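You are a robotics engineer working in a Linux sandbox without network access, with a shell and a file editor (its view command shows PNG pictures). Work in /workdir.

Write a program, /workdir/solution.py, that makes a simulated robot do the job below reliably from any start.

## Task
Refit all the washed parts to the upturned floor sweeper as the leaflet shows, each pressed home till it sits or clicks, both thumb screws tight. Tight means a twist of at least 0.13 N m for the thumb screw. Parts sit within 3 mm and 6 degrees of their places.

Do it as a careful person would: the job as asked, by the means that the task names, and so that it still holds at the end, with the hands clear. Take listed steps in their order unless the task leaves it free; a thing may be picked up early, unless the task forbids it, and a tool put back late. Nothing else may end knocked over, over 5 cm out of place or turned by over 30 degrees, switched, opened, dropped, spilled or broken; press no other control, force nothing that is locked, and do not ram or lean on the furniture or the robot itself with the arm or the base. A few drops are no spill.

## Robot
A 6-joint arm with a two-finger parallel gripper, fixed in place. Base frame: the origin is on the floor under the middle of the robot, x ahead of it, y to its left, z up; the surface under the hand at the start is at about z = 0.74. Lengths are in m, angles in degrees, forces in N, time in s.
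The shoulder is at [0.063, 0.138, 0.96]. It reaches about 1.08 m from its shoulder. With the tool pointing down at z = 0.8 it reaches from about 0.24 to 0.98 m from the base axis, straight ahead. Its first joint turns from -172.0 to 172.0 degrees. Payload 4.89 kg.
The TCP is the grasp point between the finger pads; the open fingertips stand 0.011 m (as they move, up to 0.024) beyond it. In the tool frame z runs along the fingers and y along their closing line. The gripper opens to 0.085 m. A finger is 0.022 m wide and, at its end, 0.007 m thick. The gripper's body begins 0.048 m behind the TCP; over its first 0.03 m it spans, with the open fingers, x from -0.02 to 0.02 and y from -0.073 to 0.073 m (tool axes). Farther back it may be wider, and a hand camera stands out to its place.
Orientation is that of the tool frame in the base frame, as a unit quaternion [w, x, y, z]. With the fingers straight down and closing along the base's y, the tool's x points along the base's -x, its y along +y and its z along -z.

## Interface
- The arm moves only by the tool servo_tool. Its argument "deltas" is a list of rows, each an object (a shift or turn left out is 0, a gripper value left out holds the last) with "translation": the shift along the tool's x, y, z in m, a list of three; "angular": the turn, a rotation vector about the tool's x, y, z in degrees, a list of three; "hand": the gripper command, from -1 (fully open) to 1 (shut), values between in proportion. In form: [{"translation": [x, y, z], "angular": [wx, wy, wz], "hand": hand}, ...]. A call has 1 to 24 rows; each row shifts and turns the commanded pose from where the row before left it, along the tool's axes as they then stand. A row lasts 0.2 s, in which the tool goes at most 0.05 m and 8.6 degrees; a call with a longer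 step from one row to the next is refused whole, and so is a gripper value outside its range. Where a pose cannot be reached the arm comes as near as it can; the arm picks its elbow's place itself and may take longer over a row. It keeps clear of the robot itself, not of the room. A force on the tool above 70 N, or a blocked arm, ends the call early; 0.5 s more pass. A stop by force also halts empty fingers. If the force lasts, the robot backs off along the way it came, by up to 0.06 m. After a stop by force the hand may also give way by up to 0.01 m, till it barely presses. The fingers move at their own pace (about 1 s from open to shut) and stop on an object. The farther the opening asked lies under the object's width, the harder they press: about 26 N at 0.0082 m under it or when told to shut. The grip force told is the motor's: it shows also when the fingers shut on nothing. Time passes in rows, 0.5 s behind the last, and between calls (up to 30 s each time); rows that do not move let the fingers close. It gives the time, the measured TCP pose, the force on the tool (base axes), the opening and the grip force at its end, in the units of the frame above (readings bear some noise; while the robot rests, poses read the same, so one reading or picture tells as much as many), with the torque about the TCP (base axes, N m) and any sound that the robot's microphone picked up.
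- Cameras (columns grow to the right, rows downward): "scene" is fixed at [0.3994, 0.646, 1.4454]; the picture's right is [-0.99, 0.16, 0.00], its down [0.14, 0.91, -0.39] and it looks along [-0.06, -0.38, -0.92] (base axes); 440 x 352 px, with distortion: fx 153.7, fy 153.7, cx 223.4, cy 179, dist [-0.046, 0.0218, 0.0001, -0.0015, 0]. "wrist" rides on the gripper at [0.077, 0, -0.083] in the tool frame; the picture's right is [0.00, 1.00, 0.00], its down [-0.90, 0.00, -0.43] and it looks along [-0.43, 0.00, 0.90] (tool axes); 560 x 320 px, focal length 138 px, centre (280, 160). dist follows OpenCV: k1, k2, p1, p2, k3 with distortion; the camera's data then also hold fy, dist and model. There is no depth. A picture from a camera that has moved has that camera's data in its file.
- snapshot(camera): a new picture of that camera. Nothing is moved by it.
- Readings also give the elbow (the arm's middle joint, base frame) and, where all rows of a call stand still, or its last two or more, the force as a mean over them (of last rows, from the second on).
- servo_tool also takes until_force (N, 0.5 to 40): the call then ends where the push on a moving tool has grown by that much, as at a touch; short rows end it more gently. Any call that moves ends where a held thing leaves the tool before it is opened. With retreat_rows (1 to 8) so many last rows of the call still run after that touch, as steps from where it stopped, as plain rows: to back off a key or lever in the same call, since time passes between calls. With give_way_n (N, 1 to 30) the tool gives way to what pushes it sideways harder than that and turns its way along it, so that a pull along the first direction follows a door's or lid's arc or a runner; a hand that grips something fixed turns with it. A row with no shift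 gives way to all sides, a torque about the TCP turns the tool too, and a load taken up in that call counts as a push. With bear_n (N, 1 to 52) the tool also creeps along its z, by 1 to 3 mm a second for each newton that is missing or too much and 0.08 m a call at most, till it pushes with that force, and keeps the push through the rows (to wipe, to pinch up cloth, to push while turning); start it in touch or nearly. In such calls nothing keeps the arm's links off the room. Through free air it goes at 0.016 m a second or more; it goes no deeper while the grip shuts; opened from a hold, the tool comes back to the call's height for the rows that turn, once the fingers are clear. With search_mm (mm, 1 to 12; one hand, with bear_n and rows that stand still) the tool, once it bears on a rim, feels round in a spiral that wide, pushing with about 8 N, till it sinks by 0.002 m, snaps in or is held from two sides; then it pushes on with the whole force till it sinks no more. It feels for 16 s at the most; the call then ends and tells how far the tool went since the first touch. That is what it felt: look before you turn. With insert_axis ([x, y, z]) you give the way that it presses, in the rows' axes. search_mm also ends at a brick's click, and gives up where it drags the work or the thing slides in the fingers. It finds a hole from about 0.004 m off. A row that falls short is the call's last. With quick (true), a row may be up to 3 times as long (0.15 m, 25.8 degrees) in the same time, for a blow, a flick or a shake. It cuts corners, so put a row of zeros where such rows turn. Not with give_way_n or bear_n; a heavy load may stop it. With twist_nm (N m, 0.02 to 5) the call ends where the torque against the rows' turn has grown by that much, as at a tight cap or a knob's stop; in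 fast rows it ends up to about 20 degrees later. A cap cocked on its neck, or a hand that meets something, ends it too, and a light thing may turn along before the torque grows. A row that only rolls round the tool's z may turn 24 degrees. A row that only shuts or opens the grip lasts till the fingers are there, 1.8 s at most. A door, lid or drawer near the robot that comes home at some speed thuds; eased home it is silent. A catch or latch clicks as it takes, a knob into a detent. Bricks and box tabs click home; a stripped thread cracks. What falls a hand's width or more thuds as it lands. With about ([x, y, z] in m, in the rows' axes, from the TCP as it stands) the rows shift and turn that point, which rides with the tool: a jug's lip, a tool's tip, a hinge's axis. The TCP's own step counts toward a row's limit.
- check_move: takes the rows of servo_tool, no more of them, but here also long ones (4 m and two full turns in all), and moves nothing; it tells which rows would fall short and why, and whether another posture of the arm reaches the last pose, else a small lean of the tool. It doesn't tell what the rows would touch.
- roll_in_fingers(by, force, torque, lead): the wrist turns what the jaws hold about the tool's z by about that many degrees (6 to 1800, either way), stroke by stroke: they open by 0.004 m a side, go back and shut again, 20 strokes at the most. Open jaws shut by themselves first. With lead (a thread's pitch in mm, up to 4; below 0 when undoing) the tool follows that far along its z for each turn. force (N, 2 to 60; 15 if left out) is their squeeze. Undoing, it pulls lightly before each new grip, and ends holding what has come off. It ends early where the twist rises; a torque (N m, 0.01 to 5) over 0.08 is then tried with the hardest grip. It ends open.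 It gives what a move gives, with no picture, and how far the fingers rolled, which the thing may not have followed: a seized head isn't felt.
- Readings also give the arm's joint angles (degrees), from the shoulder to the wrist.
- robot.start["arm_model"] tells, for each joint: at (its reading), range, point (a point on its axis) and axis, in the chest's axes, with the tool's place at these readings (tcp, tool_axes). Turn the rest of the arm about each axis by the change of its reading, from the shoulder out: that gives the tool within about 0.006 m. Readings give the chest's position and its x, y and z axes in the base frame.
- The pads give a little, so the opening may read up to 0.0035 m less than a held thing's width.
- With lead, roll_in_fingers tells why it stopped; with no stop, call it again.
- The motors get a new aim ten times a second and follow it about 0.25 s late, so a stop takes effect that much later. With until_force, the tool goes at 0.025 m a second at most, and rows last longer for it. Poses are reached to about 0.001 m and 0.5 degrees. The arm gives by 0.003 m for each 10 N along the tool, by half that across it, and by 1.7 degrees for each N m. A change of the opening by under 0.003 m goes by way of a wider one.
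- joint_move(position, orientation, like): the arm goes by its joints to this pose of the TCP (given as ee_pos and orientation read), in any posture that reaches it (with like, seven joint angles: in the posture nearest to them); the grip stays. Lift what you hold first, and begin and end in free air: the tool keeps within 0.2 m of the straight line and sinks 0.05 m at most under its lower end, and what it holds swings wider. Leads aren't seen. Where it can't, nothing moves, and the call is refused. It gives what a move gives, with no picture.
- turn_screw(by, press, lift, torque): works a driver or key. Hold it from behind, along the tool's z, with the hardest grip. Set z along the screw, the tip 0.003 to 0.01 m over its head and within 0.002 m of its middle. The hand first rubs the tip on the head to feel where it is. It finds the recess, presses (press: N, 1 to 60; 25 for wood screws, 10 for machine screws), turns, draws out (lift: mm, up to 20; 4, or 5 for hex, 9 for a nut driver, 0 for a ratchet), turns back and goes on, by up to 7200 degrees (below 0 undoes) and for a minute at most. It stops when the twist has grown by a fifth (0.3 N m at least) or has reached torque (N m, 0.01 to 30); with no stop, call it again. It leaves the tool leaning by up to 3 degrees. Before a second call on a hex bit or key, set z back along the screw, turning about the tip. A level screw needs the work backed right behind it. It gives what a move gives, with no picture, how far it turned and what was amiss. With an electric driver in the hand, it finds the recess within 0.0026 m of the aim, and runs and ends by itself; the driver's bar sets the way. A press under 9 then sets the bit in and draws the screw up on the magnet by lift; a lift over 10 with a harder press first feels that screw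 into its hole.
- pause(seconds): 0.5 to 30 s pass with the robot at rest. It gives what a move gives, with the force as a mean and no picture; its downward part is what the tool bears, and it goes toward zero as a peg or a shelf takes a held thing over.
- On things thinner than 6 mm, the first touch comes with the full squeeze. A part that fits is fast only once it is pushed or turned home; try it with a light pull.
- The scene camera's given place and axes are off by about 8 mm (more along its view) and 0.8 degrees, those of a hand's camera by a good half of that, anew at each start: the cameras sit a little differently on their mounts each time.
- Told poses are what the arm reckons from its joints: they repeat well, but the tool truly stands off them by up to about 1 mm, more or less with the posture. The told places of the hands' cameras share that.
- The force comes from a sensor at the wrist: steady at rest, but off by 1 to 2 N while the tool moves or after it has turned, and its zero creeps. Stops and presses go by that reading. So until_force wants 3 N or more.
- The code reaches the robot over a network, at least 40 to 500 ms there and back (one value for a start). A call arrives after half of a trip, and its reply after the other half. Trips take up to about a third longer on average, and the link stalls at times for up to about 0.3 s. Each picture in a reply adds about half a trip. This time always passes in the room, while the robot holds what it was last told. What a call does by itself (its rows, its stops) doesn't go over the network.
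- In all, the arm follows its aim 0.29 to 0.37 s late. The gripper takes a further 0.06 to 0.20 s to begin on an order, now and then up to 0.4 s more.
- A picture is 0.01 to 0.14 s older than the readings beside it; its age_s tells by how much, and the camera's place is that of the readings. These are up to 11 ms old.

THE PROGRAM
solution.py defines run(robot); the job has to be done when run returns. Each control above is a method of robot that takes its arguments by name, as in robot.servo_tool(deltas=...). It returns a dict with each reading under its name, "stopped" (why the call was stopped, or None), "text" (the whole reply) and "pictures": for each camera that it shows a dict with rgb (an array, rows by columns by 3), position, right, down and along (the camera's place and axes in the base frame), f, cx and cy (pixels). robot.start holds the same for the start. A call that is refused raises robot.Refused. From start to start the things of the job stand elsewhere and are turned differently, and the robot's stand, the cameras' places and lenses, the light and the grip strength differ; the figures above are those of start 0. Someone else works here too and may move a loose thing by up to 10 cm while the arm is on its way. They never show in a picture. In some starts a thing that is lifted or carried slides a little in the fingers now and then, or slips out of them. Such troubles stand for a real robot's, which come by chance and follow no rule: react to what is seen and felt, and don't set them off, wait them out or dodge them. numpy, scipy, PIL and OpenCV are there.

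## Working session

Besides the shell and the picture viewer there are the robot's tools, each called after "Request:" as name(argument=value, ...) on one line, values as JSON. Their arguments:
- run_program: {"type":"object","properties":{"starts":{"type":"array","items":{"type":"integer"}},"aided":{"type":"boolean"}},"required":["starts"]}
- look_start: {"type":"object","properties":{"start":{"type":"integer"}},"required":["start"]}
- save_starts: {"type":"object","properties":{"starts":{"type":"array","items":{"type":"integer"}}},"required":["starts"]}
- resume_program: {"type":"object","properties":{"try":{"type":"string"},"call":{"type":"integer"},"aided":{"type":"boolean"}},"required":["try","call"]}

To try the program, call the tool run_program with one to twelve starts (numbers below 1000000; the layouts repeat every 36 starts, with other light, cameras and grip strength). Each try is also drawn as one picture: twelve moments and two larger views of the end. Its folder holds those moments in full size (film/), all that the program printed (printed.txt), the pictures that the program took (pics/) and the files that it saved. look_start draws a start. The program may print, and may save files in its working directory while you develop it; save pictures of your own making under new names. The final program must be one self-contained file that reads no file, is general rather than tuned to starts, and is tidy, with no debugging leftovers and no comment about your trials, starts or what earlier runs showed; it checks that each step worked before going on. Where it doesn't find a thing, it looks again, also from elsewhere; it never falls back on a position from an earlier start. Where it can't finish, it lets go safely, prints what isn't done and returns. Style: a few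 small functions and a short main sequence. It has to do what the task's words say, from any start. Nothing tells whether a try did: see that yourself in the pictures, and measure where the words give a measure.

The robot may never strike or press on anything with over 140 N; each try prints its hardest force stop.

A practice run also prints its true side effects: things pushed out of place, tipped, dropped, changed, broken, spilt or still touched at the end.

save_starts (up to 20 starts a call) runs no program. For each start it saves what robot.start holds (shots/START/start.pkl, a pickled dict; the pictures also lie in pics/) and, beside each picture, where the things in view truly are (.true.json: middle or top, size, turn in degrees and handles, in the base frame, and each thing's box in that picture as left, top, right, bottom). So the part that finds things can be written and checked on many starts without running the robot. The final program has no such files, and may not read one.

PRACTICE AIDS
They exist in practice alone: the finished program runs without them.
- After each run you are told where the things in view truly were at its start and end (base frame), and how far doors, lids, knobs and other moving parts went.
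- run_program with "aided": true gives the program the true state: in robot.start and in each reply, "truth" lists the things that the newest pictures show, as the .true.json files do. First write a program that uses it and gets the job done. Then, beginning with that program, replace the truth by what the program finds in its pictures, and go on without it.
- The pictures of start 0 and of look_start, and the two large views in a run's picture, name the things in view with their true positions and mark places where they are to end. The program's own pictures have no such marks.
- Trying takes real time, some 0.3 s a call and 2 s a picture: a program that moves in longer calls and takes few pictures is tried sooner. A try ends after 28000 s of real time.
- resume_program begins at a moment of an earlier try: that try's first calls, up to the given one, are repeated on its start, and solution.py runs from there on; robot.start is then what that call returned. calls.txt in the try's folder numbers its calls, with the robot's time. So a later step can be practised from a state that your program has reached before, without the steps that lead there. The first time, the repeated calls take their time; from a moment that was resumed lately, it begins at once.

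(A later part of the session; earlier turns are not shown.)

```bash
cd /workdir && cat src/30_vision.py src/35_find.py
```

```text
# ---------------------------------------------------------------- pictures

def grid(*axes):
    return np.stack(np.meshgrid(*axes, indexing='ij'), -1).reshape(-1, len(axes)).astype(float)


def sample(image, pixels, outside=0.0, method=cv2.INTER_LINEAR):
    where = pixels.reshape(-1, pixels.shape[-2], 2).astype(np.float32)
    values = cv2.remap(image, where, None, method, borderValue=(outside,) * 4)
    return values.reshape(pixels.shape[:-1] + image.shape[2:])


@lru_cache(maxsize=None)
def colour_table():
    """For each of 64 x 64 x 64 shades, the chance that it is each of the colours."""
    shades = grid(*[np.arange(1.5, 256, 4)] * 3)
    lines = [np.vstack([np.linspace(a, b, 40) for a, b in zip(ramp, ramp[1:])]) for ramp in RAMPS.values()]
    off = np.stack([cKDTree(line).query(shades)[0] for line in lines], 1)
    odds = (1 + (off / (5 + 0.06 * shades.max(1, keepdims=True))) ** 2) ** -3
    chances = odds / (odds.sum(1, keepdims=True) + 0.002)
    dark_light = np.c_[105 - shades.mean(1), shades.mean(1) - 45].clip(0, 30) / 30
    return np.c_[chances, chances[:, [COLOURS.index('steel')]] * dark_light].astype(np.float32)


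class Lens:
    """What is learnt about a camera: how it sits on its mount, and its colour cast."""

    def __init__(self):
        self.mount, self.tint = np.eye(4), np.ones(3)


class View:
    """A picture with the camera's pose and the hand's."""

    def __init__(self, picture, lens, tool=None, opening=85.0):
        self.rgb, self.lens, self.tool = picture['rgb'], lens, tool
        self.hand = hand_shape(round(opening))
        self.told = np.eye(4)
        axes = np.array([picture['right'], picture['down'], picture['along']]).T
        self.told[:3, :3] = Rotation.from_matrix(axes).as_matrix()
        self.told[:3, 3] = 1000 * np.array(picture['position'])
        self.f, self.centre = picture['f'], np.array([picture['cx'], picture['cy']]) - 0.5
        self.dist = picture.get('dist', (0, 0))
        self.smooth = cv2.GaussianBlur(self.rgb.astype(np.float32), (0, 0), 0.7)

    @property
    def camera(self):
        return self.told @ self.lens.mount

    def pixels(self, points):
        """Where points, given before the camera, lie in the picture."""
        q = points[..., :2] / np.maximum(points[..., 2:], 1.0)
        if self.dist[0]:
            r2 = (q ** 2).sum(-1, keepdims=True)
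            q = q * (1 + self.dist[0] * r2 + self.dist[1] * r2 ** 2)
        return q * self.f + self.centre

    def project(self, points):
        return self.pixels(apply(inv(self.camera), points))

    def rays(self, pixels):
        return np.c_[(pixels - self.centre) / self.f, np.ones(len(pixels))]

    def inside(self, pixels, margin=3):
        return ((pixels > margin) & (pixels < np.array(self.rgb.shape[1::-1]) - 1 - margin)).all(-1)

    def chances(self, values):
        """The chance of each colour for these pixel values."""
        return colour_table()[(values / (4 * self.lens.tint)).astype(int).clip(0, 63) @ (4096, 64, 1)]

    def covered(self, things=(), colour=None):
        """The mask of pixels covered by the hand and by these (shape, pose) pairs, or by their pieces of one colour."""
        mask = np.zeros(self.rgb.shape[:2], np.uint8)
        for shape, T in list(things) + ([] if self.tool is None else [(self.hand, self.tool)]):
            local = inv(self.camera) @ T
            for corners, own in zip(shape.solids, shape.colours):
                q = self.pixels(in_front(apply(local, corners))).round().astype(np.int32)
                if len(q) and colour in (None, own):
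                    cv2.fillConvexPoly(mask, cv2.convexHull(q), 1)
        return cv2.dilate(mask, np.ones((5, 5))) > 0


def in_front(corners, near=10.0):
    """The corners of a convex solid once all that lies behind the camera is cut off."""
    front, back = corners[corners[:, 2] > near], corners[corners[:, 2] <= near, None]
    cuts = front + (back - front) * (front[:, 2:] - near) / (front - back)[..., 2:]
    return np.vstack([front, cuts.reshape(-1, 3)])


# ---------------------------------------------------------------- fitting shapes to their edges

def visible_edges(shape, T, view, others):
    """The shape's edge points that show in the view, their pixels and normals, and the colours and faces on both sides."""
    local = inv(view.camera) @ T
    points, to_eye = apply(local, shape.points), inv(local)[:3, 3] - shape.points
    front_a, front_b = (shape.face_a * to_eye).sum(1) > 0, (shape.face_b * to_eye).sum(1) > 0
    pixels = view.pixels(points)
    index = np.flatnonzero((front_a | front_b) & (points[:, 2] > 20) & view.inside(pixels))
    points, pixels = points[index], pixels[index]
    along = unit(view.pixels(points + 0.1 * shape.tangents[index] @ local[:3, :3].T) - pixels)
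    normals = along[:, ::-1] * (1, -1)
    casts = [shape.cast(local, view.rays(pixels + s * 0.2 * normals)) for s in SIDES]
    depths, colours, faces = (np.stack(both, 1) for both in zip(*casts))
    rise = np.diff(faces @ T[2, :3])[:, 0]
    keep = np.flatnonzero(((colours[:, 0] != colours[:, 1]) | (abs(rise) > 0.7) & (colours[:, 0] >= 0))
                          & (shape.cast(local, view.rays(pixels))[0] > points[:, 2] - 0.1))
    for (other, place, slack), s in product([(view.hand, view.tool, 15)] + [(*o, -3) for o in others], SIDES):
        depth = other.screen(inv(view.camera) @ place, view.rays(pixels[keep] + s * 2.5 * normals[keep]))
        keep = keep[depth > points[keep, 2] + slack]
    return shape.points[index[keep]], pixels[keep], normals[keep], colours[keep], rise[keep]


def measure_edges(shape, T, view, others, reach):
    """Where the edges truly lie: the points, their normals and pixels in the picture, and how clearly each shows."""
    points, pixels, normals, colours, rise = visible_edges(shape, T, view, others)
    if not len(points):
        return points, normals, pixels, rise
    steps = np.arange(-reach - 2, reach + 2.01, 0.5)
    line = pixels[:, None] + normals[:, None] * steps[:, None]
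    across = normals[:, None, ::-1] * (1, -1)
    profile = sum(sample(view.smooth, line + k * across, method=cv2.INTER_CUBIC) for k in (-0.8, 0, 0.8)) / 3
    by_hue = np.isin(colours, [COLOURS.index('white'), COLOURS.index('yellow')]).all(1) & (colours[:, 0] != colours[:, 1])
    signal = profile - by_hue[:, None, None] * profile[..., :1]
    slope, rows = norm(signal[:, 5:-3] - signal[:, 3:-5]), np.arange(len(points))
    chances = view.chances(profile)
    first, second = (chances[rows, :, c] * (c >= 0)[:, None] for c in colours.T)
    change = np.maximum(first[:, :-8] - first[:, 8:], second[:, 8:] - second[:, :-8])
    crease, black = colours[:, :1] == colours[:, 1:], colours == COLOURS.index('black')
    lighter = np.where(crease, rise[:, None], -np.diff(1.0 * black)) * (profile[:, 6:-2] - profile[:, 2:-6]).sum(2) > 0
    own = np.where(crease, np.sqrt(first[:, :-8] * second[:, 8:]), np.where(black[:, :1], first[:, :-8], second[:, 8:]))
    score = np.maximum(~crease * change, 0.6 * lighter * own) * slope / (slope + 8)
    score = score[:, 1:-1] * (slope[:, 1:-1] >= slope[:, 2:]) * (slope[:, 1:-1] > slope[:, :-2])
    at = (score / (1 + 0.5 * (steps[5:-5] / reach) ** 2)).argmax(1)
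    before, peak, after = slope[rows, at], slope[rows, at + 1], slope[rows, at + 2]
    shift = steps[5:-5][at] + (0.25 * (before - after) / np.minimum(before - 2 * peak + after, -1e-6)).clip(-0.5, 0.5)
    return points, normals, pixels + normals * shift[:, None], score[rows, at].clip(0, 1)


def fit_edges(shape, T, views, slack, reaches, others=(), pivot=None, lens=None):
    """Refine a pose, and the mount of `lens` if given; gives the pose and the share of edges that bear it out.

    `slack` says how far the pose may shift along and turn about the axes of `pivot`.
    """
    x = np.zeros(6 if lens is None else 12)
    pivot = pose(*apply(T, shape.middle)) if pivot is None else pivot
    mount = views[0].lens.mount

    def placed(x):
        if lens is not None:
            lens.mount = mount @ pose(*10 * x[6:])
        return pivot @ pose(*x[:6] * slack) @ inv(pivot) @ T

    def misses(x):
        P = placed(x)
        return np.concatenate([((v.project(apply(P, p)) - q) * n).sum(1) for v, (p, n, q, _) in zip(views, seen)])

    for reach in reaches:
        seen = [measure_edges(shape, placed(x), view, others, reach) for view in views]
        clear = np.concatenate([edges[3] for edges in seen])
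        slopes = np.stack([misses(x + 0.005 * e) - misses(x - 0.005 * e) for e in np.eye(len(x))], 1) * 100
        miss = misses(x)
        for scale in reach * np.array([0.6, 0.4, 0.3, 0.2, 0.2, 0.2]):
            weighted = slopes.T * clear ** 2 / (1 + (miss / scale) ** 2)
            step = np.linalg.solve(weighted @ slopes + np.eye(len(x)), -weighted @ miss - x)
            x, miss = x + step, miss + slopes @ step
    return placed(x), ((abs(miss) < 0.7) & (clear > 0.15)).sum() / (len(miss) + 5)
# ---------------------------------------------------------------- finding things

CELL = 4.0


def sweeper_pattern():
    points = grid(np.arange(-140, 141, 14), np.arange(-134, 141, 14), [0])
    points = points[norm(points) < 143]
    return points, np.any([(abs(points[:, 0] - x) < w / 2) & (abs(points[:, 1] - y) < d / 2) for w, d, x, y, _ in POCKETS], 0)


def leaflet_pattern():
    points = grid(np.linspace(-201, 201, 31), np.arange(8, 260, 14), [0])
    dark = np.any([norm(points - (u, v, 0)) < r for u, v, r in LEAFLET_PICTURES], 0)
    return apply(SHEET, points), dark


def match_pattern(pattern, views, centre, span, yaws, step):
    """How well a light and dark pattern matches the views at best, and its pose then, on the level of `centre`."""
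    points, dark = pattern
    shades = [np.where(v.covered(), -1, np.sqrt(cv2.blur(v.smooth.min(2), (2, 2)))).astype(np.float32) for v in views]
    best = (-1.0, None)
    for _ in range(2):
        places = centre + grid(*[np.arange(-span, span + 1, step)] * 2, [0])
        for yaw in yaws:
            world, scores = (places[:, None] + apply(pose(rz=yaw), points)).astype(np.float32), 0
            for view, shade in zip(views, shades):
                seen = sample(shade, view.project(world), -1, cv2.INTER_NEAREST)
                valid = seen >= 0
                count = valid.sum(1, keepdims=True) + 1e-6
                a = (seen - (seen * valid).sum(1, keepdims=True) / count) * valid
                b = ((dark * valid).sum(1, keepdims=True) / count - dark) * valid
                scores += (a * b).sum(1) / np.sqrt(((a * a).sum(1) + count[:, 0]) * len(dark) * dark.var()) / len(views)
            if scores.max() > best[0]:
                best = (scores.max(), pose(*places[scores.argmax()], rz=yaw))
        centre, span, step, yaws = best[1][:3, 3], 1.5 * step, step / 4, yaw_of(best[1]) + np.arange(-9, 10, 1.5)
    return best


def tint_of(sweeper, views):
    """The camera's colour cast, read off the sweeper's grey plate."""
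    points, dark = sweeper_pattern()
    values = np.vstack([sample(v.smooth, v.project(apply(sweeper, points[~dark]))) for v in views])
    values = values[(values.mean(1) > 60) & (values.max(1) < 245)]
    return np.median(values / values.mean(1, keepdims=True), 0)


def ring_round(mask, width):
    return ~mask & (cv2.dilate(mask.astype(np.uint8), np.ones((2 * width + 1,) * 2)) > 0)


def likeness(shape, T, views, others=()):
    """How well the pictures bear out the shape at pose T, up to 1: its colours within its outline and not around it."""
    scores, weights = [], []
    for view in views:
        outline = view.project(apply(T, shape.corners))
        low, high = (np.clip(q, 0, np.array(view.rgb.shape[1::-1]) - 1) for q in (outline.min(0) - 5, outline.max(0) + 5))
        step = int(np.sqrt(np.prod(high - low)) / 50) + 1
        columns, rows = (np.arange(int(a), int(b) + 1, step) for a, b in zip(low, high))
        rays = view.rays(grid(columns, rows))
        depth, colours, _ = shape.cast(inv(view.camera) @ T, rays)
        shown = ~view.covered()[rows][:, columns].T.ravel()
        for other, place in others:
            shown &= other.screen(inv(view.camera) @ place, rays) >= depth - 3
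        inner = colours >= 0
        ring = shown & ring_round(inner.reshape(len(columns), -1), 3).ravel()
        chances = view.chances(view.smooth[rows][:, columns].transpose(1, 0, 2).reshape(-1, 3))
        patches = [chances[shown & (colours == c), c] for c in set(shape.colours) - {0}]
        sizes = np.sqrt([len(p) for p in patches]) + 1e-6
        scores.append(sum(p.sum() / s for p, s in zip(patches, sizes)) / sizes.sum()
                      - chances[ring, shape.colours[0]].sum() / (ring.sum() + 1))
        weights.append(np.sqrt((shown & inner).sum()) * (shown & inner).sum() / (inner.sum() + 1))
    return np.dot(scores, weights) / (sum(weights) + 1)


def best_views(shape, T, views, hidden, count=4):
    """The views in which the shape isn't hidden; of a long series, only the nearest."""
    centre = apply(T, shape.middle)
    ranked = []
    for view in sorted(views, key=lambda v: norm(v.camera[:3, 3] - centre)):
        points = apply(inv(view.camera) @ T, shape.points[::7])
        shown = view.inside(view.pixels(points))
        for other, place in [(view.hand, view.tool), *hidden]:
            shown &= other.screen(inv(view.camera) @ place, points) > 0.97
        if shown.mean() > 0.6:
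            ranked.append(view)
    return ranked[:count] if len(views) > 6 else ranked


class Plan:
    """Several views of an area, as evidence for and against things of each colour that aren't known yet."""

    def __init__(self, views, hidden):
        self.views, self.hidden = views, hidden
        self.shown = {view: (~view.covered(hidden)).astype(np.float32) for view in views}
        self.evidence = {view: (view.chances(view.smooth).transpose(2, 0, 1).copy() - 0.35) * self.shown[view] for view in views}

    def explain(self, shape, T):
        for view, colour in product(self.views, set(shape.colours)):
            layer = self.evidence[view][colour]
            layer[view.covered([(shape, T)], colour) & (layer > 0)] = 0

    def merged(self, cells, colour):
        """The evidence for a colour at a grid of points, mostly from the views that look straight down on them."""
        total, weights = 0, 0.002
        for view in self.views:
            pixels = view.project(cells)
            weight = sample(self.shown[view], pixels) * unit(view.camera[:3, 3] - cells)[..., 2] ** 4
            total, weights = total + weight * sample(self.evidence[view][colour].clip(0) ** 0.5, pixels), weights + weight
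        return (total / weights) ** 2

    def table_outline(self, cells):
        wood = cv2.morphologyEx((self.merged(cells, 0) > 0.42).astype(np.uint8), cv2.MORPH_OPEN, np.ones((5, 5)))
        _, labels, stats, _ = cv2.connectedComponentsWithStats(wood)
        return cv2.boxPoints(cv2.minAreaRect(cells[(stats[labels, 4] > 0.1 * wood.sum()) & (wood > 0), :2].astype(np.float32)))

    def blobs(self, shape, cells, mask, count):
        """Cells over which the plainest patches of the shape's main colour show, alone or with its second colour."""
        heats = [mask * self.merged(cells + (0, 0, 0.6 * np.ptp(shape.corners[:, 2])), colour) for colour in shape.colours[:2]]
        main, second = (np.subtract(*[cv2.GaussianBlur(heat, (0, 0), k * shape.reach / CELL) for k in (0.45, 1.2)]).clip(0) for heat in heats)
        peaks = False
        for heat in (main, np.sqrt(main * second)):
            heat = heat * (heat == cv2.dilate(heat, np.ones((7, 7))))
            peaks |= heat >= max(0.01, heat.max() / 8, np.sort(heat, None)[-count])
        return cells[peaks]

    def match(self, shape, T, views, turns, shifts):
        """For each of these turns about the shape's middle, the best shift of pose T: (score, pose), the best first."""
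        centre, square = apply(T, shape.middle), grid(*[np.linspace(-1, 1, 29)] * 2, [0])
        poses = [pose(*centre, *turn) @ pose(*-centre) @ T for turn in turns]
        scores = np.zeros((len(poses), len(shifts)))
        for view in views:
            rays = apply(inv(view.camera), centre) + (shape.reach + 8) * square
            pixels = view.pixels(rays[:, None] + shifts @ view.camera[:3, :3])
            seen = {c: sample(self.evidence[view][c], pixels) for c in set(shape.colours) - {0}}
            for score, P in zip(scores, poses):
                colours = shape.cast(inv(view.camera) @ P, rays)[1]
                own, ring = colours == shape.colours[0], ring_round(colours.reshape(29, 29) >= 0, 2).ravel()
                score += sum((colours == c) @ seen[c] for c in seen) - own.sum() * seen[shape.colours[0]][ring].clip(0).mean(0)
        return sorted([(score.max(), shifted(P, *shifts[score.argmax()])) for score, P in zip(scores, poses)], key=lambda m: -m[0])

    def guesses(self, kind, point, effort):
        """Likely (score, pose) of a part near a point on its floor: upright (effort 0), on any side (1) or any way at all (2)."""
        shape, steps = SHAPES[kind], np.arange(-6, 7)
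        rests = [shifted(T, *point) for T in attitudes(kind)[:None if effort else 1]]
        views, found = best_views(shape, rests[0], self.views, self.hidden, 3), []
        for T in rests:
            for yaws, step in ((range(0, 360, 15), 2 + shape.reach / 12), (range(-9, 10, 3), 1)):
                score, T = self.match(shape, T, views, grid([0], [0], yaws), step * grid(steps, steps, [0]))[0]
            found.append((score, T))
        if effort > 1:
            turns, shifts = 30 * grid(steps, steps, steps), grid(*[3 * steps[::2]] * 2, np.arange(-36, 30 + shape.reach / 3, 6))
            for score, T in self.match(shape, rests[0], views, turns[norm(turns) < 180], shifts)[:8]:
                for step in (15, 10, 5):
                    score, T = self.match(shape, T, views, step * grid(*[(-1, 0, 1)] * 3), grid(*[steps[::2]] * 3))[0]
                found.append((0.9 * score, T))
        best = max(score for score, _ in found)
        return [(score, T) for n, (score, T) in enumerate(found) if score > 2 and (n == 0 or effort > 1 or score > best - 25)]
```

```bash
cd /workdir && cat src/40_arm.py src/50_bench.py
```

```text
# ---------------------------------------------------------------- the arm

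DOWN = pose(ry=180)
AXIS = np.array([60.0, 0.0, 960.0])  # where the first two joints' axes meet
UPPER_ARM, FOREARM, WRIST_SIDE, WRIST_OUT, WRIST_TO_TCP = 425.0, 392.0, 134.0, 100.0, 242.0


class Trouble(Exception):
    """Something didn't work."""


def bearing_of(point):
    return np.degrees(np.arctan2(point[1] - AXIS[1], point[0] - AXIS[0]))


def split(T):
    """A tool pose as its place, its lean (a level rotation vector) and its spin relative to the arm."""
    lean = swing((0, 0, -1), T[:3, 2])
    yaw = yaw_of(pose(0, 0, 0, *-lean) @ T @ DOWN)
    return np.r_[T[:3, 3], lean[:2], wrap(yaw - bearing_of(T[:3, 3]) + 13)]


def join(x, y, z, lean_x, lean_y, spin):
    return pose(x, y, z, lean_x, lean_y) @ pose(rz=spin + bearing_of((x, y)) - 13) @ DOWN


def between(A, B, step=45.0, turn=7.0):
    """Poses from after A up to B, along which the last joint doesn't wind up."""
    a, b = split(A), split(B)
    swing = abs(b[5] - a[5] + bearing_of(b) - bearing_of(a)) + norm(b[3:5] - a[3:5])
    count = int(max(norm(b[:3] - a[:3]) / step, swing / turn)) + 1
    yaws = np.linspace(a[5] + bearing_of(a), b[5] + bearing_of(b), count + 1)
    return [join(*p[:5], yaw - bearing_of(p)) for p, yaw in zip(np.linspace(a, b, count + 1), yaws)][1:]


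def wrist_points(T):
    """Points along the axes of the wrist and forearm with the tool at T, or None if T is out of easy reach."""
    wrist = T[:3, 3] - WRIST_TO_TCP * T[:3, 2] - AXIS
    if norm(wrist[:2]) < 250:
        return None
    first = np.arctan2(wrist[1], wrist[0]) - np.arcsin(WRIST_SIDE / norm(wrist[:2]))
    side = np.array([-np.sin(first), np.cos(first), 0])
    out = unit(np.cross(T[:3, 2], side))
    end = wrist - WRIST_OUT * out - WRIST_SIDE * side
    span = norm(end)
    if not 150 < span < UPPER_ARM + FOREARM - 8 or out @ T[:3, 0] > 0.96 or abs(split(T)[5]) > 172:
        return None
    along = (UPPER_ARM ** 2 - FOREARM ** 2 + span ** 2) / (2 * span)
    elbow = (end * along + np.cross(end, side) * np.sqrt(UPPER_ARM ** 2 - along ** 2)) / span
    bend = wrist - WRIST_OUT * out
    links = [(wrist + 140 * T[:3, 2], wrist - 25 * T[:3, 2]), (wrist, bend - 25 * out), (bend, end - 25 * side),
             (end + 50 * unit(end - elbow), (end + elbow) / 2)]
    return AXIS + np.vstack([np.linspace(a, b, 7) for a, b in links])


class Arm:
    """The robot's controls in terms of poses, with its latest readings."""

    def __init__(self, robot):
        self.robot, self.lens, self.heard = robot, Lens(), ''
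        self.read(robot.start)

    def read(self, reply):
        w, x, y, z = reply['orientation']
        self.T = pose(*1000 * np.array(reply['ee_pos']), *Rotation.from_quat([x, y, z, w]).as_rotvec(degrees=True))
        self.aim, self.opening = self.T, 1000 * reply['grip_width']
        self.heard += str(reply.get('heard', ''))

    def call(self, control, **arguments):
        """Work one of the robot's controls; gives why it was stopped, or None."""
        try:
            reply = control(**arguments)
        except self.robot.Refused as refusal:
            raise Trouble(refusal) from None
        self.read(reply)
        return reply['stopped']

    def follow(self, poses, opening=None, **options):
        """Run through the poses; gives why a feeling move ended early, or None."""
        for first in range(0, len(poses), 24):
            batch = poses[first:first + 24]
            steps = [inv(A) @ B for A, B in zip([self.aim] + batch, batch)]
            rows = [{'translation': (step[:3, 3] / 1000).tolist(), 'angular': turn_of(step).tolist()} for step in steps]
            if opening is not None:
                rows[0]['hand'] = float(np.clip(1 - opening / 42.5, -1, 1))
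            stopped = self.call(self.robot.servo_tool, deltas=rows, **options)
            if stopped and 'left the tool' in stopped:
                raise Trouble('it slipped out of the fingers')
            if stopped and not options:
                raise Trouble(stopped)
            if stopped or 'bear_n' in options:
                return stopped
            lag = inv(batch[-1]) @ self.T
            self.aim = batch[-1] @ pose(*0.4 * lag[:3, 3], *0.4 * turn_of(lag)) if norm(lag[:3, 3]) < 5 else self.T
        return None

    def go(self, T, opening=None, step=45.0, **options):
        return self.follow(between(self.aim, T, step) + [T], opening, **options)

    def feel(self, T, force, step=3.0):
        """Creep to T; gives whether a push of this force stopped the hand."""
        way = (T - self.aim)[:3, 3]
        stopped = self.go(T, step=max(step, norm(way) / 22), until_force=force)
        if stopped:
            self.aim = shifted(T, *unit(way) * (unit(way) @ (self.T - T)[:3, 3]))
        return bool(stopped)

    def grip(self, opening):
        self.follow([self.aim] * 2, opening)

    def look(self):
        return View(self.robot.snapshot(camera='wrist')['pictures']['wrist'], self.lens, self.T, self.opening)
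# ---------------------------------------------------------------- the bench: what stands where

SNUG = 0.03  # slack for a pose that is known to be level and on the table


class Part:
    def __init__(self, kind, T, score=1.0):
        if kind == 'roller':
            T = pose(*T[:3, 3], rz=yaw_of(T)) @ pose(ry=-np.degrees(np.arcsin(T[2, 0])))
        self.kind, self.shape, self.T, self.score = kind, SHAPES[kind], T, score
        self.fitted, self.pressed, self.grip, self.failed, self.moves = False, False, None, [], 0

    @property
    def centre(self):
        return apply(self.T, self.shape.middle)

    @property
    def doubt(self):
        """Below 0 if the part is surely there."""
        return SURE.get(self.kind, 0.7) - self.score

    def resembles(self, other):
        return self.kind == other.kind and norm(self.centre - other.centre) < 20 and self.T[:3, 2] @ other.T[:3, 2] > 0.85

    def overlaps(self, other):
        return 'tray' not in (self.kind, other.kind) and any(
            (a.shape.distance(a.T, apply(b.T, b.shape.points[::5])) < 4).mean() > 0.3 for a, b in ((self, other), (other, self)))


class Bench:
    """The arm and the things around it."""

    def __init__(self, robot):
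        self.arm, self.parts, self.table = Arm(robot), [], pose(rz=-90)
        self.hunches = []  # what looked somewhat like a part
        self.ghosts = []  # parts that proved not to lie as they seemed to
        self.upset = set()  # the kinds of which one has been dropped, pushed or turned
        self.sweeper = self.leaflet = self.outline = self.held = self.in_hand = None

    def fixtures(self):
        return [(SWEEPER, self.sweeper), (LEAFLET, self.leaflet)]

    def near(self, point, reach, but=None):
        """The shapes and poses of the parts within reach of a point."""
        return [(p.shape, p.T) for p in self.parts if p is not but and norm(p.T[:3, 3] - point) < reach + p.shape.radius]

    def aloft(self, points):
        """How far points stay from the table and the sweeper's body."""
        body = np.maximum(BODY.distance(self.sweeper, points), -HOLLOWS.distance(self.sweeper, points))
        return np.minimum(body, points[:, 2] - TABLE_Z)

    def room(self, shape, T, but=None):
        """How far a shape at pose T stays from the table, the sweeper and the parts."""
        points = apply(T, shape.points)
        points = points[points[:, 2] < TABLE_Z + 125]
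        gaps = [[25.0], self.aloft(points)]
        for other, place in self.near(T[:3, 3], shape.radius, but):
            gaps += [other.distance(place, points), shape.distance(T, apply(place, other.corners))]
        return np.concatenate(gaps).min()

    def load(self):
        """Points all over the hand and what it holds, in the tool's frame."""
        held = [apply(self.in_hand, self.held.shape.corners)] if self.held else []
        return np.vstack([hand_shape(70).points[::3], WRIST.points[::2]] + held)

    def off_leaflet(self, points):
        across, up, before = apply(inv(self.leaflet @ SHEET), points).T
        return norm(np.c_[abs(across) - 210, up - 300, before].clip(0)).min()

    def allows(self, T):
        """Whether the arm reaches a pose with its links clear of everything and the hand clear of the leaflet."""
        wrist = wrist_points(T)
        if wrist is None or self.leaflet is None:
            return wrist is not None
        low = wrist[3:][wrist[3:, 2] < TABLE_Z + 150]
        if len(low) and np.min([self.aloft(low)] + [shape.distance(P, low) for shape, P in self.near(AXIS, FAR, self.held)]) < 52:
            return False
        return self.off_leaflet(wrist) > 52 and self.off_leaflet(apply(T, self.load())) > 6

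    def clears(self, T):
        """Whether the hand and what it holds pass over the parts."""
        loads = [(self.held.shape, T @ self.in_hand)] if self.held else []
        return all(self.room(shape, place, self.held) > 2 for shape, place in loads + [(hand_shape(85), T)])

    def route(self, A, B):
        """Poses from A to B that rise over the parts and go round the leaflet."""
        if norm(split(A) - split(B)) < 15:
            return between(A, B) + [B]
        ceiling = 18 + max([TABLE_Z + PLATE + 10] + [apply(p.T, p.shape.corners)[:, 2].max() for p in self.parts if p is not self.held])
        back = -(self.table if self.leaflet is None else self.leaflet)[:2, 1]
        for ways_in in sorted(product(range(0, 400, 70), repeat=2), key=sum):
            a, b = (shifted(T, *by * back, max(0, ceiling - apply(T, self.load())[:, 2].min())) for T, by in zip((A, B), ways_in))
            up, over, down = ([] if np.allclose(P, Q) else between(P, Q, 30 if self.held else 45) for P, Q in ((A, a), (a, b), (b, B)))
            slanting = (up if ways_in[0] else []) + (down if ways_in[1] else [])
            if all(map(self.allows, (up + over + down)[1:])) and all(map(self.clears, slanting)):
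                return up + [a] + over + [b] + down + [B]
        raise Trouble('no way round the leaflet')

    def travel(self, T, opening=85):
        self.arm.follow(self.route(self.arm.aim, T), opening)

    def look_from(self, x, y, height, spin, lean=0.0):
        """A picture from over this spot, or from as near to it as the arm may go."""
        out = pose(rz=bearing_of((x, y)))[:2, :2]
        dodges = sorted(grid(range(0, -600, -20), range(-75, 76, 25), range(-40, 41, 20)), key=norm)
        poses = (join(*(x, y) + out @ by[:2], TABLE_Z + height, *-lean * out[:, 1], spin + by[2]) for by in dodges)
        self.travel(next(filter(self.allows, poses), self.arm.aim))
        return self.arm.look()

    def find_sweeper(self):
        """Find the sweeper and the leaflet, and learn the hand camera's mount and tint on the sweeper's plate."""
        arm, pictures = self.arm, self.arm.robot.start['pictures']
        ahead = np.array([480, 250, TABLE_Z + PLATE])
        hints = [match_pattern(sweeper_pattern(), [view], ahead, 400, range(0, 360, 15), 14)
                 for view in (View(pictures['scene'], Lens()), View(pictures['wrist'], arm.lens, arm.T))]
        spots = [T[:3, 3] for _, T in sorted(hints, key=lambda hint: -hint[0])]
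        for spot in spots + [apply(pose(rz=a), (600, 0, ahead[2])) for a in (40, 15, -10, 65)]:
            views = [self.look_from(*spot[:2], 260, 13)]
            score, T = match_pattern(sweeper_pattern(), views, spot, 180, range(0, 360, 15), 12)
            if score > 0.58:
                break
        else:
            raise Trouble('the sweeper is nowhere to be seen')
        x, y = T[:2, 3]
        out = pose(x, y, TABLE_Z, rz=bearing_of((x, y)) - 90)
        leaning = self.look_from(*apply(out, (0, -30, 0))[:2], 210, 13, 35)
        for spin, height, back, lean in ((-110, 150, 25, 0), (13, 110, 30, 18), (130, 150, 25, 0), (70, 115, -10, -15)):
            arm.go(join(x, y, TABLE_Z + height, 0, 0, spin) @ pose(-back, ry=-lean))
            views.append(arm.look())
        arm.lens.tint = tint_of(T, views)
        slack = (10, 10, 0.01, 0.01, 0.01, 5)
        T, _ = fit_edges(SWEEPER, T, views, slack, (10, 8, 5, 3), lens=arm.lens)
        bare = join(*apply(T, (-70, -35, tip_depth(0))), 0, 0, 70)
        arm.go(shifted(bare, z=15), 0)
        if arm.feel(shifted(bare, z=-15), 4, 1.5):
            T[2, 3] = arm.T[2, 3] - tip_depth(0)
        self.sweeper, share = fit_edges(SWEEPER, T, views, slack, (3, 2, 2), lens=arm.lens)
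        log('sweeper', share, vec(self.sweeper), vec(arm.lens.mount), arm.lens.tint)
        yaws = yaw_of(out) + np.arange(-45, 46, 9)
        self.leaflet = match_pattern(leaflet_pattern(), [leaning], apply(out, (0, 250, 0)), 220, yaws, 14)[1]
        self.table = out @ pose(rz=wrap(yaw_of(self.leaflet) - yaw_of(out)) / 2)

    def track(self, view, others=()):
        """Update the sweeper's pose, and that of the fitted parts, from a view."""
        fitted = [part for part in self.parts if part.fitted]
        shape, slack = assembly(len(fitted)), (5, 5, 0.05, 0.01, 0.01, 2)
        T, share = fit_edges(shape, self.sweeper, [view], slack, (3, 2, 1.5), others)
        if share < 0.45:
            moved_to = match_pattern(sweeper_pattern(), [view], T[:3, 3], 120, yaw_of(T) + np.arange(-45, 46, 9), 8)[1]
            fits = [fit_edges(shape, start, [view], slack, (14, 9, 5, 3, 2, 1.5), others) for start in (self.sweeper, moved_to)]
            T, share = max((T, share + 0.1), *fits, key=lambda fit: fit[1])
        log('track', share, vec(inv(self.sweeper) @ T))
        for part in fitted:
            part.T = T @ inv(self.sweeper) @ part.T
        self.sweeper = T

    def floor(self, kind, points):
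        """These points, brought to the height at which a part would rest there: on the sweeper, the tray or the table."""
        points = points * (1, 1, 0) + (0, 0, TABLE_Z)
        stands = [(SWEEPER, self.sweeper, PLATE)] + [(p.shape, p.T, IN_TRAY.get(kind, 20)) for p in self.parts if p.kind == 'tray']
        points[..., 2] += np.max([height * (shape.distance(T, points + (0, 0, 10)) < 0) for shape, T, height in stands], 0)
        return points

    def on_sweeper(self, part):
        return self.floor(part.kind, part.centre)[2] == TABLE_Z + PLATE

    def oddness(self, part):
        """What speaks against a pose: that it is sunk into something, has been refuted, or has a large part tipped over."""
        sunk = max(0, -3 - self.aloft(apply(part.T, part.shape.points)).min())
        steadiness = min((part.shape.reach / 140) ** 2, 0.04 if part.kind in self.upset else 0.18)
        return 0.04 * sunk + 0.15 * sum(map(part.resembles, self.ghosts)) + steadiness * (1 - part.T[2, 2])

    def check(self, kind, T, views, but=None):
        """The part that the views show near pose T, resting or propped up by something, with a score that tells how surely."""
        shape, fits = SHAPES[kind], [Part(kind, T, 0.0)]
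        others = self.fixtures() + self.near(T[:3, 3], shape.radius + 20, but)
        views = best_views(shape, T, views, self.fixtures())
        for start, give in [(shape.settled(T, self.floor(kind, apply(T, shape.middle))[2]), SNUG), (T, 6.0)][:len(views)]:
            if give == SNUG or any(other.distance(place, apply(T, shape.points)).min() < 2 for other, place in others):
                P, share = fit_edges(shape, start, views, (10, 10, give, give, give, 15), (6, 4, 2, 1.5), others)
                fits.append(Part(kind, P, share + likeness(shape, P, views, others) - 0.2 * (give > SNUG) - self.oddness(Part(kind, P))))
        return max(fits, key=lambda part: part.score)

    def plan(self, views, but=None):
        plan = Plan(views, [(LEAFLET, self.leaflet)])
        for shape, T in [(SWEEPER, self.sweeper)] + self.near(AXIS, FAR, but):
            plan.explain(shape, T)
        return plan

    def recheck(self, part, views):
        """Update a loose part's pose from new views; gives whether it's still there."""
        guesses = self.plan(views, part).guesses(part.kind, self.floor(part.kind, part.centre), 1 + (part.kind in self.upset))
        fits = [self.check(part.kind, T, views, part) for _, T in [(0, part.T)] + guesses]
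        seen = min(fits, key=lambda fit: fit.doubt - 0.08 * (fit is fits[0]))
        log('recheck', part.kind, seen.score, vec(inv(part.T) @ seen.T), truth(self, part.kind, seen.T))
        part.score = seen.score  # log
        if seen.doubt > (0.4 if self.on_sweeper(seen) else 0.2):
            return False
        part.T = seen.T
        return True

    def missing(self):
        kinds = [step[0] for step in STEPS] + ['tray']
        return [kind for kind in SHAPES if kinds.count(kind) > sum(part.kind == kind for part in self.parts)]

    def spot(self, views, frame, width, depth):
        """Add the missing parts that the views show within so far of a frame's origin."""
        plan, xs, ys = self.plan(views), np.arange(-width, width, CELL), np.arange(-depth, depth, CELL)
        cells = apply(shifted(frame, z=TABLE_Z - frame[2, 3]), grid(xs, ys, [0])).reshape(len(xs), len(ys), 3)
        self.outline = plan.table_outline(cells) if self.outline is None else self.outline
        mask = np.reshape([cv2.pointPolygonTest(self.outline, (x, y), True) > 10 for x, y, _ in cells.reshape(-1, 3)], cells.shape[:2])
        for effort, count, doubt in ((0, 4, -0.3), (0, 14, -0.15), (0, 14, 0), (1, 6, 0), (2, 2, 0)):
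            found = []
            for kind in self.missing():
                points = plan.blobs(SHAPES[kind], self.floor(kind, cells), mask, count)
                guesses = sorted([guess for point in points for guess in plan.guesses(kind, point, effort)], key=lambda g: -g[0])
                found += [self.check(kind, T, views) for _, T in guesses[:count + 4 * effort]]
            for part in sorted(found, key=lambda p: p.doubt):
                if part.doubt < doubt and part.kind in self.missing() and not any(map(part.overlaps, self.parts)):
                    log('found', effort, part.kind, part.score, vec(part.T), truth(self, part.kind, part.T))
                    self.parts.append(part)
                    plan.explain(part.shape, part.T)
            self.hunches += [part for part in found if 0 < part.doubt < 0.35]

    def survey(self, shift=0.0):
        """Look the table over for the missing parts."""
        right = [(90, -130, 0), (380, -50, -90), (400, 190, -90), (330, 330, 90), (330, 70, 90)]
        views = [self.look_from(*apply(self.table, (x + shift, y, 0))[:2], 210, 13 + spin)
                 for x, y, spin in [(-x, y, -spin) for x, y, spin in right[::-1]] + right]
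        self.leaflet, _ = fit_edges(LEAFLET, self.leaflet, views, (10, 10, SNUG, SNUG, SNUG, 4), (6, 4, 2), [(SWEEPER, self.sweeper)])
        self.spot(views, self.table @ pose(y=90), 660, 400)

    def search(self, point):
        """Look afresh at the loose parts round a point, and for those that are missing."""
        over = pose(*point, rz=bearing_of(point))
        views = [self.look_from(*apply(over, (x, y, 0))[:2], 190, 13 + spin) for x, y, spin in ((10, -20, 80), (-10, 0, 0), (10, 20, -80))]
        for part in [p for p in self.parts if not p.fitted and p.kind != 'tray' and norm((p.centre - point)[:2]) < 120]:
            if not self.recheck(part, views):
                self.parts.remove(part)
        self.spot(views, over, 260, 260)
        self.hunches = [hunch for hunch in self.hunches if norm((hunch.centre - point)[:2]) > 40]

    def loose(self, kind):
        """The nearest loose part of this kind. If none is known, look closely at what resembled one, then all over again."""
        for tries in range(10):
            parts = [part for part in self.parts if part.kind == kind and not part.fitted]
            hunches = [hunch for hunch in self.hunches if hunch.kind == kind and not any(map(hunch.overlaps, self.parts))]
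            if parts:
                return min(parts, key=lambda part: norm(part.centre - AXIS))
            if tries in (2, 5):
                self.survey(50 * (-1) ** tries)
            elif hunches:
                self.search(min(hunches, key=lambda hunch: hunch.doubt).centre)
        raise Trouble(f'no {kind} is to be seen')

    def freedom(self, part, points):
        """How far these spots on the table are from all other things, from the table's edge and from the end of easy reach."""
        points = points * (1, 1, 0) + (0, 0, TABLE_Z + 8)
        return np.min([shape.distance(T, points) for shape, T in self.near(AXIS, FAR, part)] + [
            BODY.distance(self.sweeper, points) - 20, LEAFLET.distance(self.leaflet, points) - 40, 900 - norm((points - AXIS)[:, :2]),
            [cv2.pointPolygonTest(self.outline, tuple(point[:2]), True) for point in points]], 0)

    def free_spots(self, part):
        """Spots on the table, to either side of the sweeper, with room for this part and the hand."""
        points = apply(self.table, grid(np.arange(-480, 481, 20), np.arange(-200, 201, 20), [0]))
        merit = self.freedom(part, points).clip(max=part.shape.radius + 60) - 0.03 * norm(points - part.centre)
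        return [half[m.argmax()] for half, m in zip(np.array_split(points, 2), np.array_split(merit, 2))]
```

```bash
cd /workdir && cat src/60_handle.py
```

```text
# ---------------------------------------------------------------- choosing a grip

BITE = 5.0  # how far the fingertips reach beyond the middle of a pinch
HOVER = 55.0
Move = namedtuple('Move', 'cost grip goal final')  # a final goal is in the sweeper's frame; any other is a rest on the table


class Grip:
    """A way to hold a part: the tool's pose in the part's frame, and the width between the pads.

    A skewed grip comes at the part turned about the upright; the part turns into line as the fingers shut.
    """

    def __init__(self, rank, pinch, flip, lean, slide, skew, play):
        middle, self.width = pinch
        self.rank, self.skew, self.cost = rank, skew, abs(slide) + 2 * abs(skew) + 2 * (10 - play)
        self.gape = min(85, self.width + play + abs(skew))
        self.pads = pose(slide, 0, tip_depth(self.width + 0.4 * abs(skew)) - BITE)
        self.tool, self.approach = (middle @ pose(rz=flip + by) @ DOWN @ pose(ry=lean) @ inv(self.pads) for by in (0, skew))

    def fits(self, shape):
        return all(hand_shape(round(opening)).distance(T, shape.points).min() > gap
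                   for T, opening, gap in ((self.tool, self.width + 3, 0), (self.approach, self.gape, 1.5)))

    def likeness(self, other):
        """The cost of resembling a grip that has failed."""
        return max(0, 40 - norm(turn_of(inv(self.approach) @ other.approach)) - 4 * abs(self.gape - other.gape))

    def cramp(self, bench, part, tool, opening):
        """The cost of too little room for the hand with the fingers up to this wide."""
        return cramp(min(bench.room(shape, tool, part) for shape in (hand_shape(round(self.width)), hand_shape(round(opening)), WRIST)))

    def reach(self, bench, part, tool, opening):
        """The cost of coming down to this tool pose."""
        allowed = all(bench.allows(shifted(tool, z=z)) for z in (0, HOVER / 2, HOVER))
        return self.cramp(bench, part, tool, opening) if allowed else FAR


@lru_cache(maxsize=None)
def grips_of(kind):
    top, lying = SHAPES[kind].corners[:, 2].max(), 103 if kind == 'wiper' else 90
    pinches = [(pose(rz=turn) @ pose(offset, 0, height), width) for offset, height, turn, width in PINCHES[kind]]
    pinches += [(pose(z=top / 2, rx=s * lying), top) for s in SIDES]  # from foot to top, for a part that lies on its side
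    gapes = [(0, 4.5)] + [(skew, 10) for skew in ([0] if kind == 'screw' else range(-36, 37, 12))]
    return [Grip(0 if kind in TURNS else rank, pinch, flip, lean, slide, *gape) for (rank, pinch), flip, lean, slide, gape
            in product(enumerate(pinches), (0, 180), range(-180, 180, 10), (0, -6, 6), gapes)]


def lean_of(tool):
    return np.degrees(np.arccos(np.clip(-tool[..., 2, 2], -1, 1)))


def strain(tool):
    lean, roll = lean_of(tool), abs(tool[..., 2, 1])
    return np.maximum(lean, 2 * lean - 50) + 300 * roll + FAR * ((lean > 62) | (roll > 0.4))


def cramp(room):
    return 30 * max(0, 0.5 - room)


def flips_left(kind, T):
    """How many quarter turns in the hand a part that lies like this needs to stand upright."""
    level = any(abs((T @ pose(rz=pinch[2]))[2, 1]) < 0.4 for pinch in PINCHES[kind])
    return 0 if T[2, 2] > 0.7 else 1 if T[2, 2] > -0.4 and level else 2


def rests(bench, part):
    """Poses on the table that bring the part nearer to being fitted, each with its cost."""
    spots, now = bench.free_spots(part), flips_left(part.kind, part.T)
    for rest in attitudes(part.kind, by_hand=True):
        flips = flips_left(part.kind, rest)
        cost = 100 + 160 * flips + 100 * part.moves * (flips >= now)
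        for spot, yaw in product(spots * (flips <= now), range(0, 360, 45)):
            goal = pose(*spot[:2], TABLE_Z, rz=yaw) @ rest
            yield cost + 0.02 * norm(spot - part.centre) + cramp(bench.room(part.shape, shifted(goal, z=8), part) - 7), goal


def holds(part):
    """The grips that suit the way the part lies, the best first, each with its cost."""
    tools = [(part.T @ grip.approach, grip) for grip in grips_of(part.kind)]
    return sorted([(grip.cost + strain(T) + twist(T) + sum(map(grip.likeness, part.failed)), grip)
                   for T, grip in tools if strain(T) < FAR], key=lambda hold: hold[0])


def twist(tool):
    return max(0, abs(split(tool)[5]) - 90) / 20


def ending_costs(part, grip, ends, final):
    """The costs of letting go of the part at these poses. Only a screw goes into its place at a slant; a rest wants a deep hold."""
    tools = ends @ grip.tool
    askew = (grip.skew != 0) | (lean_of(tools) > (42 if part.kind == 'screw' else 12))
    shallow = norm((grip.tool @ grip.pads)[:3, 3] - part.shape.middle)
    return strain(tools) + np.where(final, strain(tools) + 10 * grip.rank + FAR * askew, min(2 * shallow, 40))


def onward_cost(bench, part, rest, step):
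    """By how much the move after this rest is harder than it should be."""
    now, part.T = part.T, part.shape.settled(rest, TABLE_Z)
    part.moves += 1
    cost = best_move(bench, part, holds(part), step, False).cost - (20, 230, 390)[flips_left(part.kind, part.T)]
    part.T, part.moves = now, part.moves - 1
    return np.clip(cost, 0, 250)


def best_move(bench, part, grips, step, foresight=True):
    """The best move for a part: to its place in this step if there's a good grip for that, else to a rest on the table."""
    places = [] if bench.held or bench.on_sweeper(part) else [(0, bench.sweeper @ pose(*step.place))]
    turns = [pose(rz=turn) for turn in range(0, 360, TURNS.get(part.kind, 180))]
    extras, ends, goals = map(np.array, zip(*[
        (extra, goal @ turn, n) for n, (extra, goal) in enumerate([*places, *rests(bench, part)]) for turn in turns]))
    final = goals < len(places)
    unforeseen, best = ~final & foresight, Move(FAR, None, None, False)
    for cost, grip in takewhile(lambda hold: hold[0] + extras.min() < best.cost, grips):
        costs = cost + ending_costs(part, grip, ends, final)
        if (costs + extras).min() < best.cost and not bench.held:
            costs += grip.reach(bench, part, part.T @ grip.approach, grip.gape) if grip.fits(part.shape) else FAR
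        hopeful = np.argsort(costs + extras)[:np.sum(costs + extras < best.cost)]
        for n in (n for n in hopeful if costs[n] + extras[n] < best.cost):
            tool = shifted(ends[n] @ grip.tool, z=step.inside - 1 if final[n] else 3)
            costs[n] += twist(tool) + grip.reach(bench, part, tool, grip.width + 4 if final[n] else grip.gape)
            if costs[n] + extras[n] < best.cost and unforeseen[n]:
                extras[goals == goals[n]] += onward_cost(bench, part, ends[n], step)
                unforeseen[goals == goals[n]] = False
            if costs[n] + extras[n] < best.cost:
                best = Move(costs[n] + extras[n], grip, inv(bench.sweeper) @ ends[n] if final[n] else ends[n], final[n])
    return best


def choose(bench, part, step):
    move = best_move(bench, part, [(0, part.grip)] if bench.held else holds(part), step, not bench.held)
    if not move.grip:
        raise Trouble('there is no way to hold it')
    log('grip', part.kind, move.cost, move.final, vec(move.grip.tool @ DOWN), vec(move.goal))
    return move


def pushes(bench, part):
    """Ways to push a part along the table, through its middle: the cost, the tool's pose behind the part, and the shift."""
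    for yaw in range(0, 360, 15):
        frame = pose(*part.centre[:2], TABLE_Z + 5, rz=yaw_of(part.T) + yaw)
        along, across, _ = apply(inv(frame) @ part.T, part.shape.points).T
        behind, way = frame @ pose(along[abs(across) < 15].min() - 17), 85 * frame[:3, 0]
        crowding = cramp(bench.room(part.shape, shifted(part.T, *way[:2], 8), part)) / 10
        merit = bench.freedom(part, part.centre + way[None])[0] - crowding
        for turn, lean in product(range(0, 360, 90), (0, -20, 20)):
            tool = behind @ pose(rz=turn + 90) @ DOWN @ pose(ry=lean) @ pose(z=-tip_depth(0))
            path = [(tool, None), (shifted(tool, *way / 2), part), (shifted(tool, *way), part)]
            room = min(bench.room(shape, T, but) if bench.allows(T) else -FAR for shape in (hand_shape(0), WRIST) for T, but in path)
            yield cramp(room) - merit, tool, way
```

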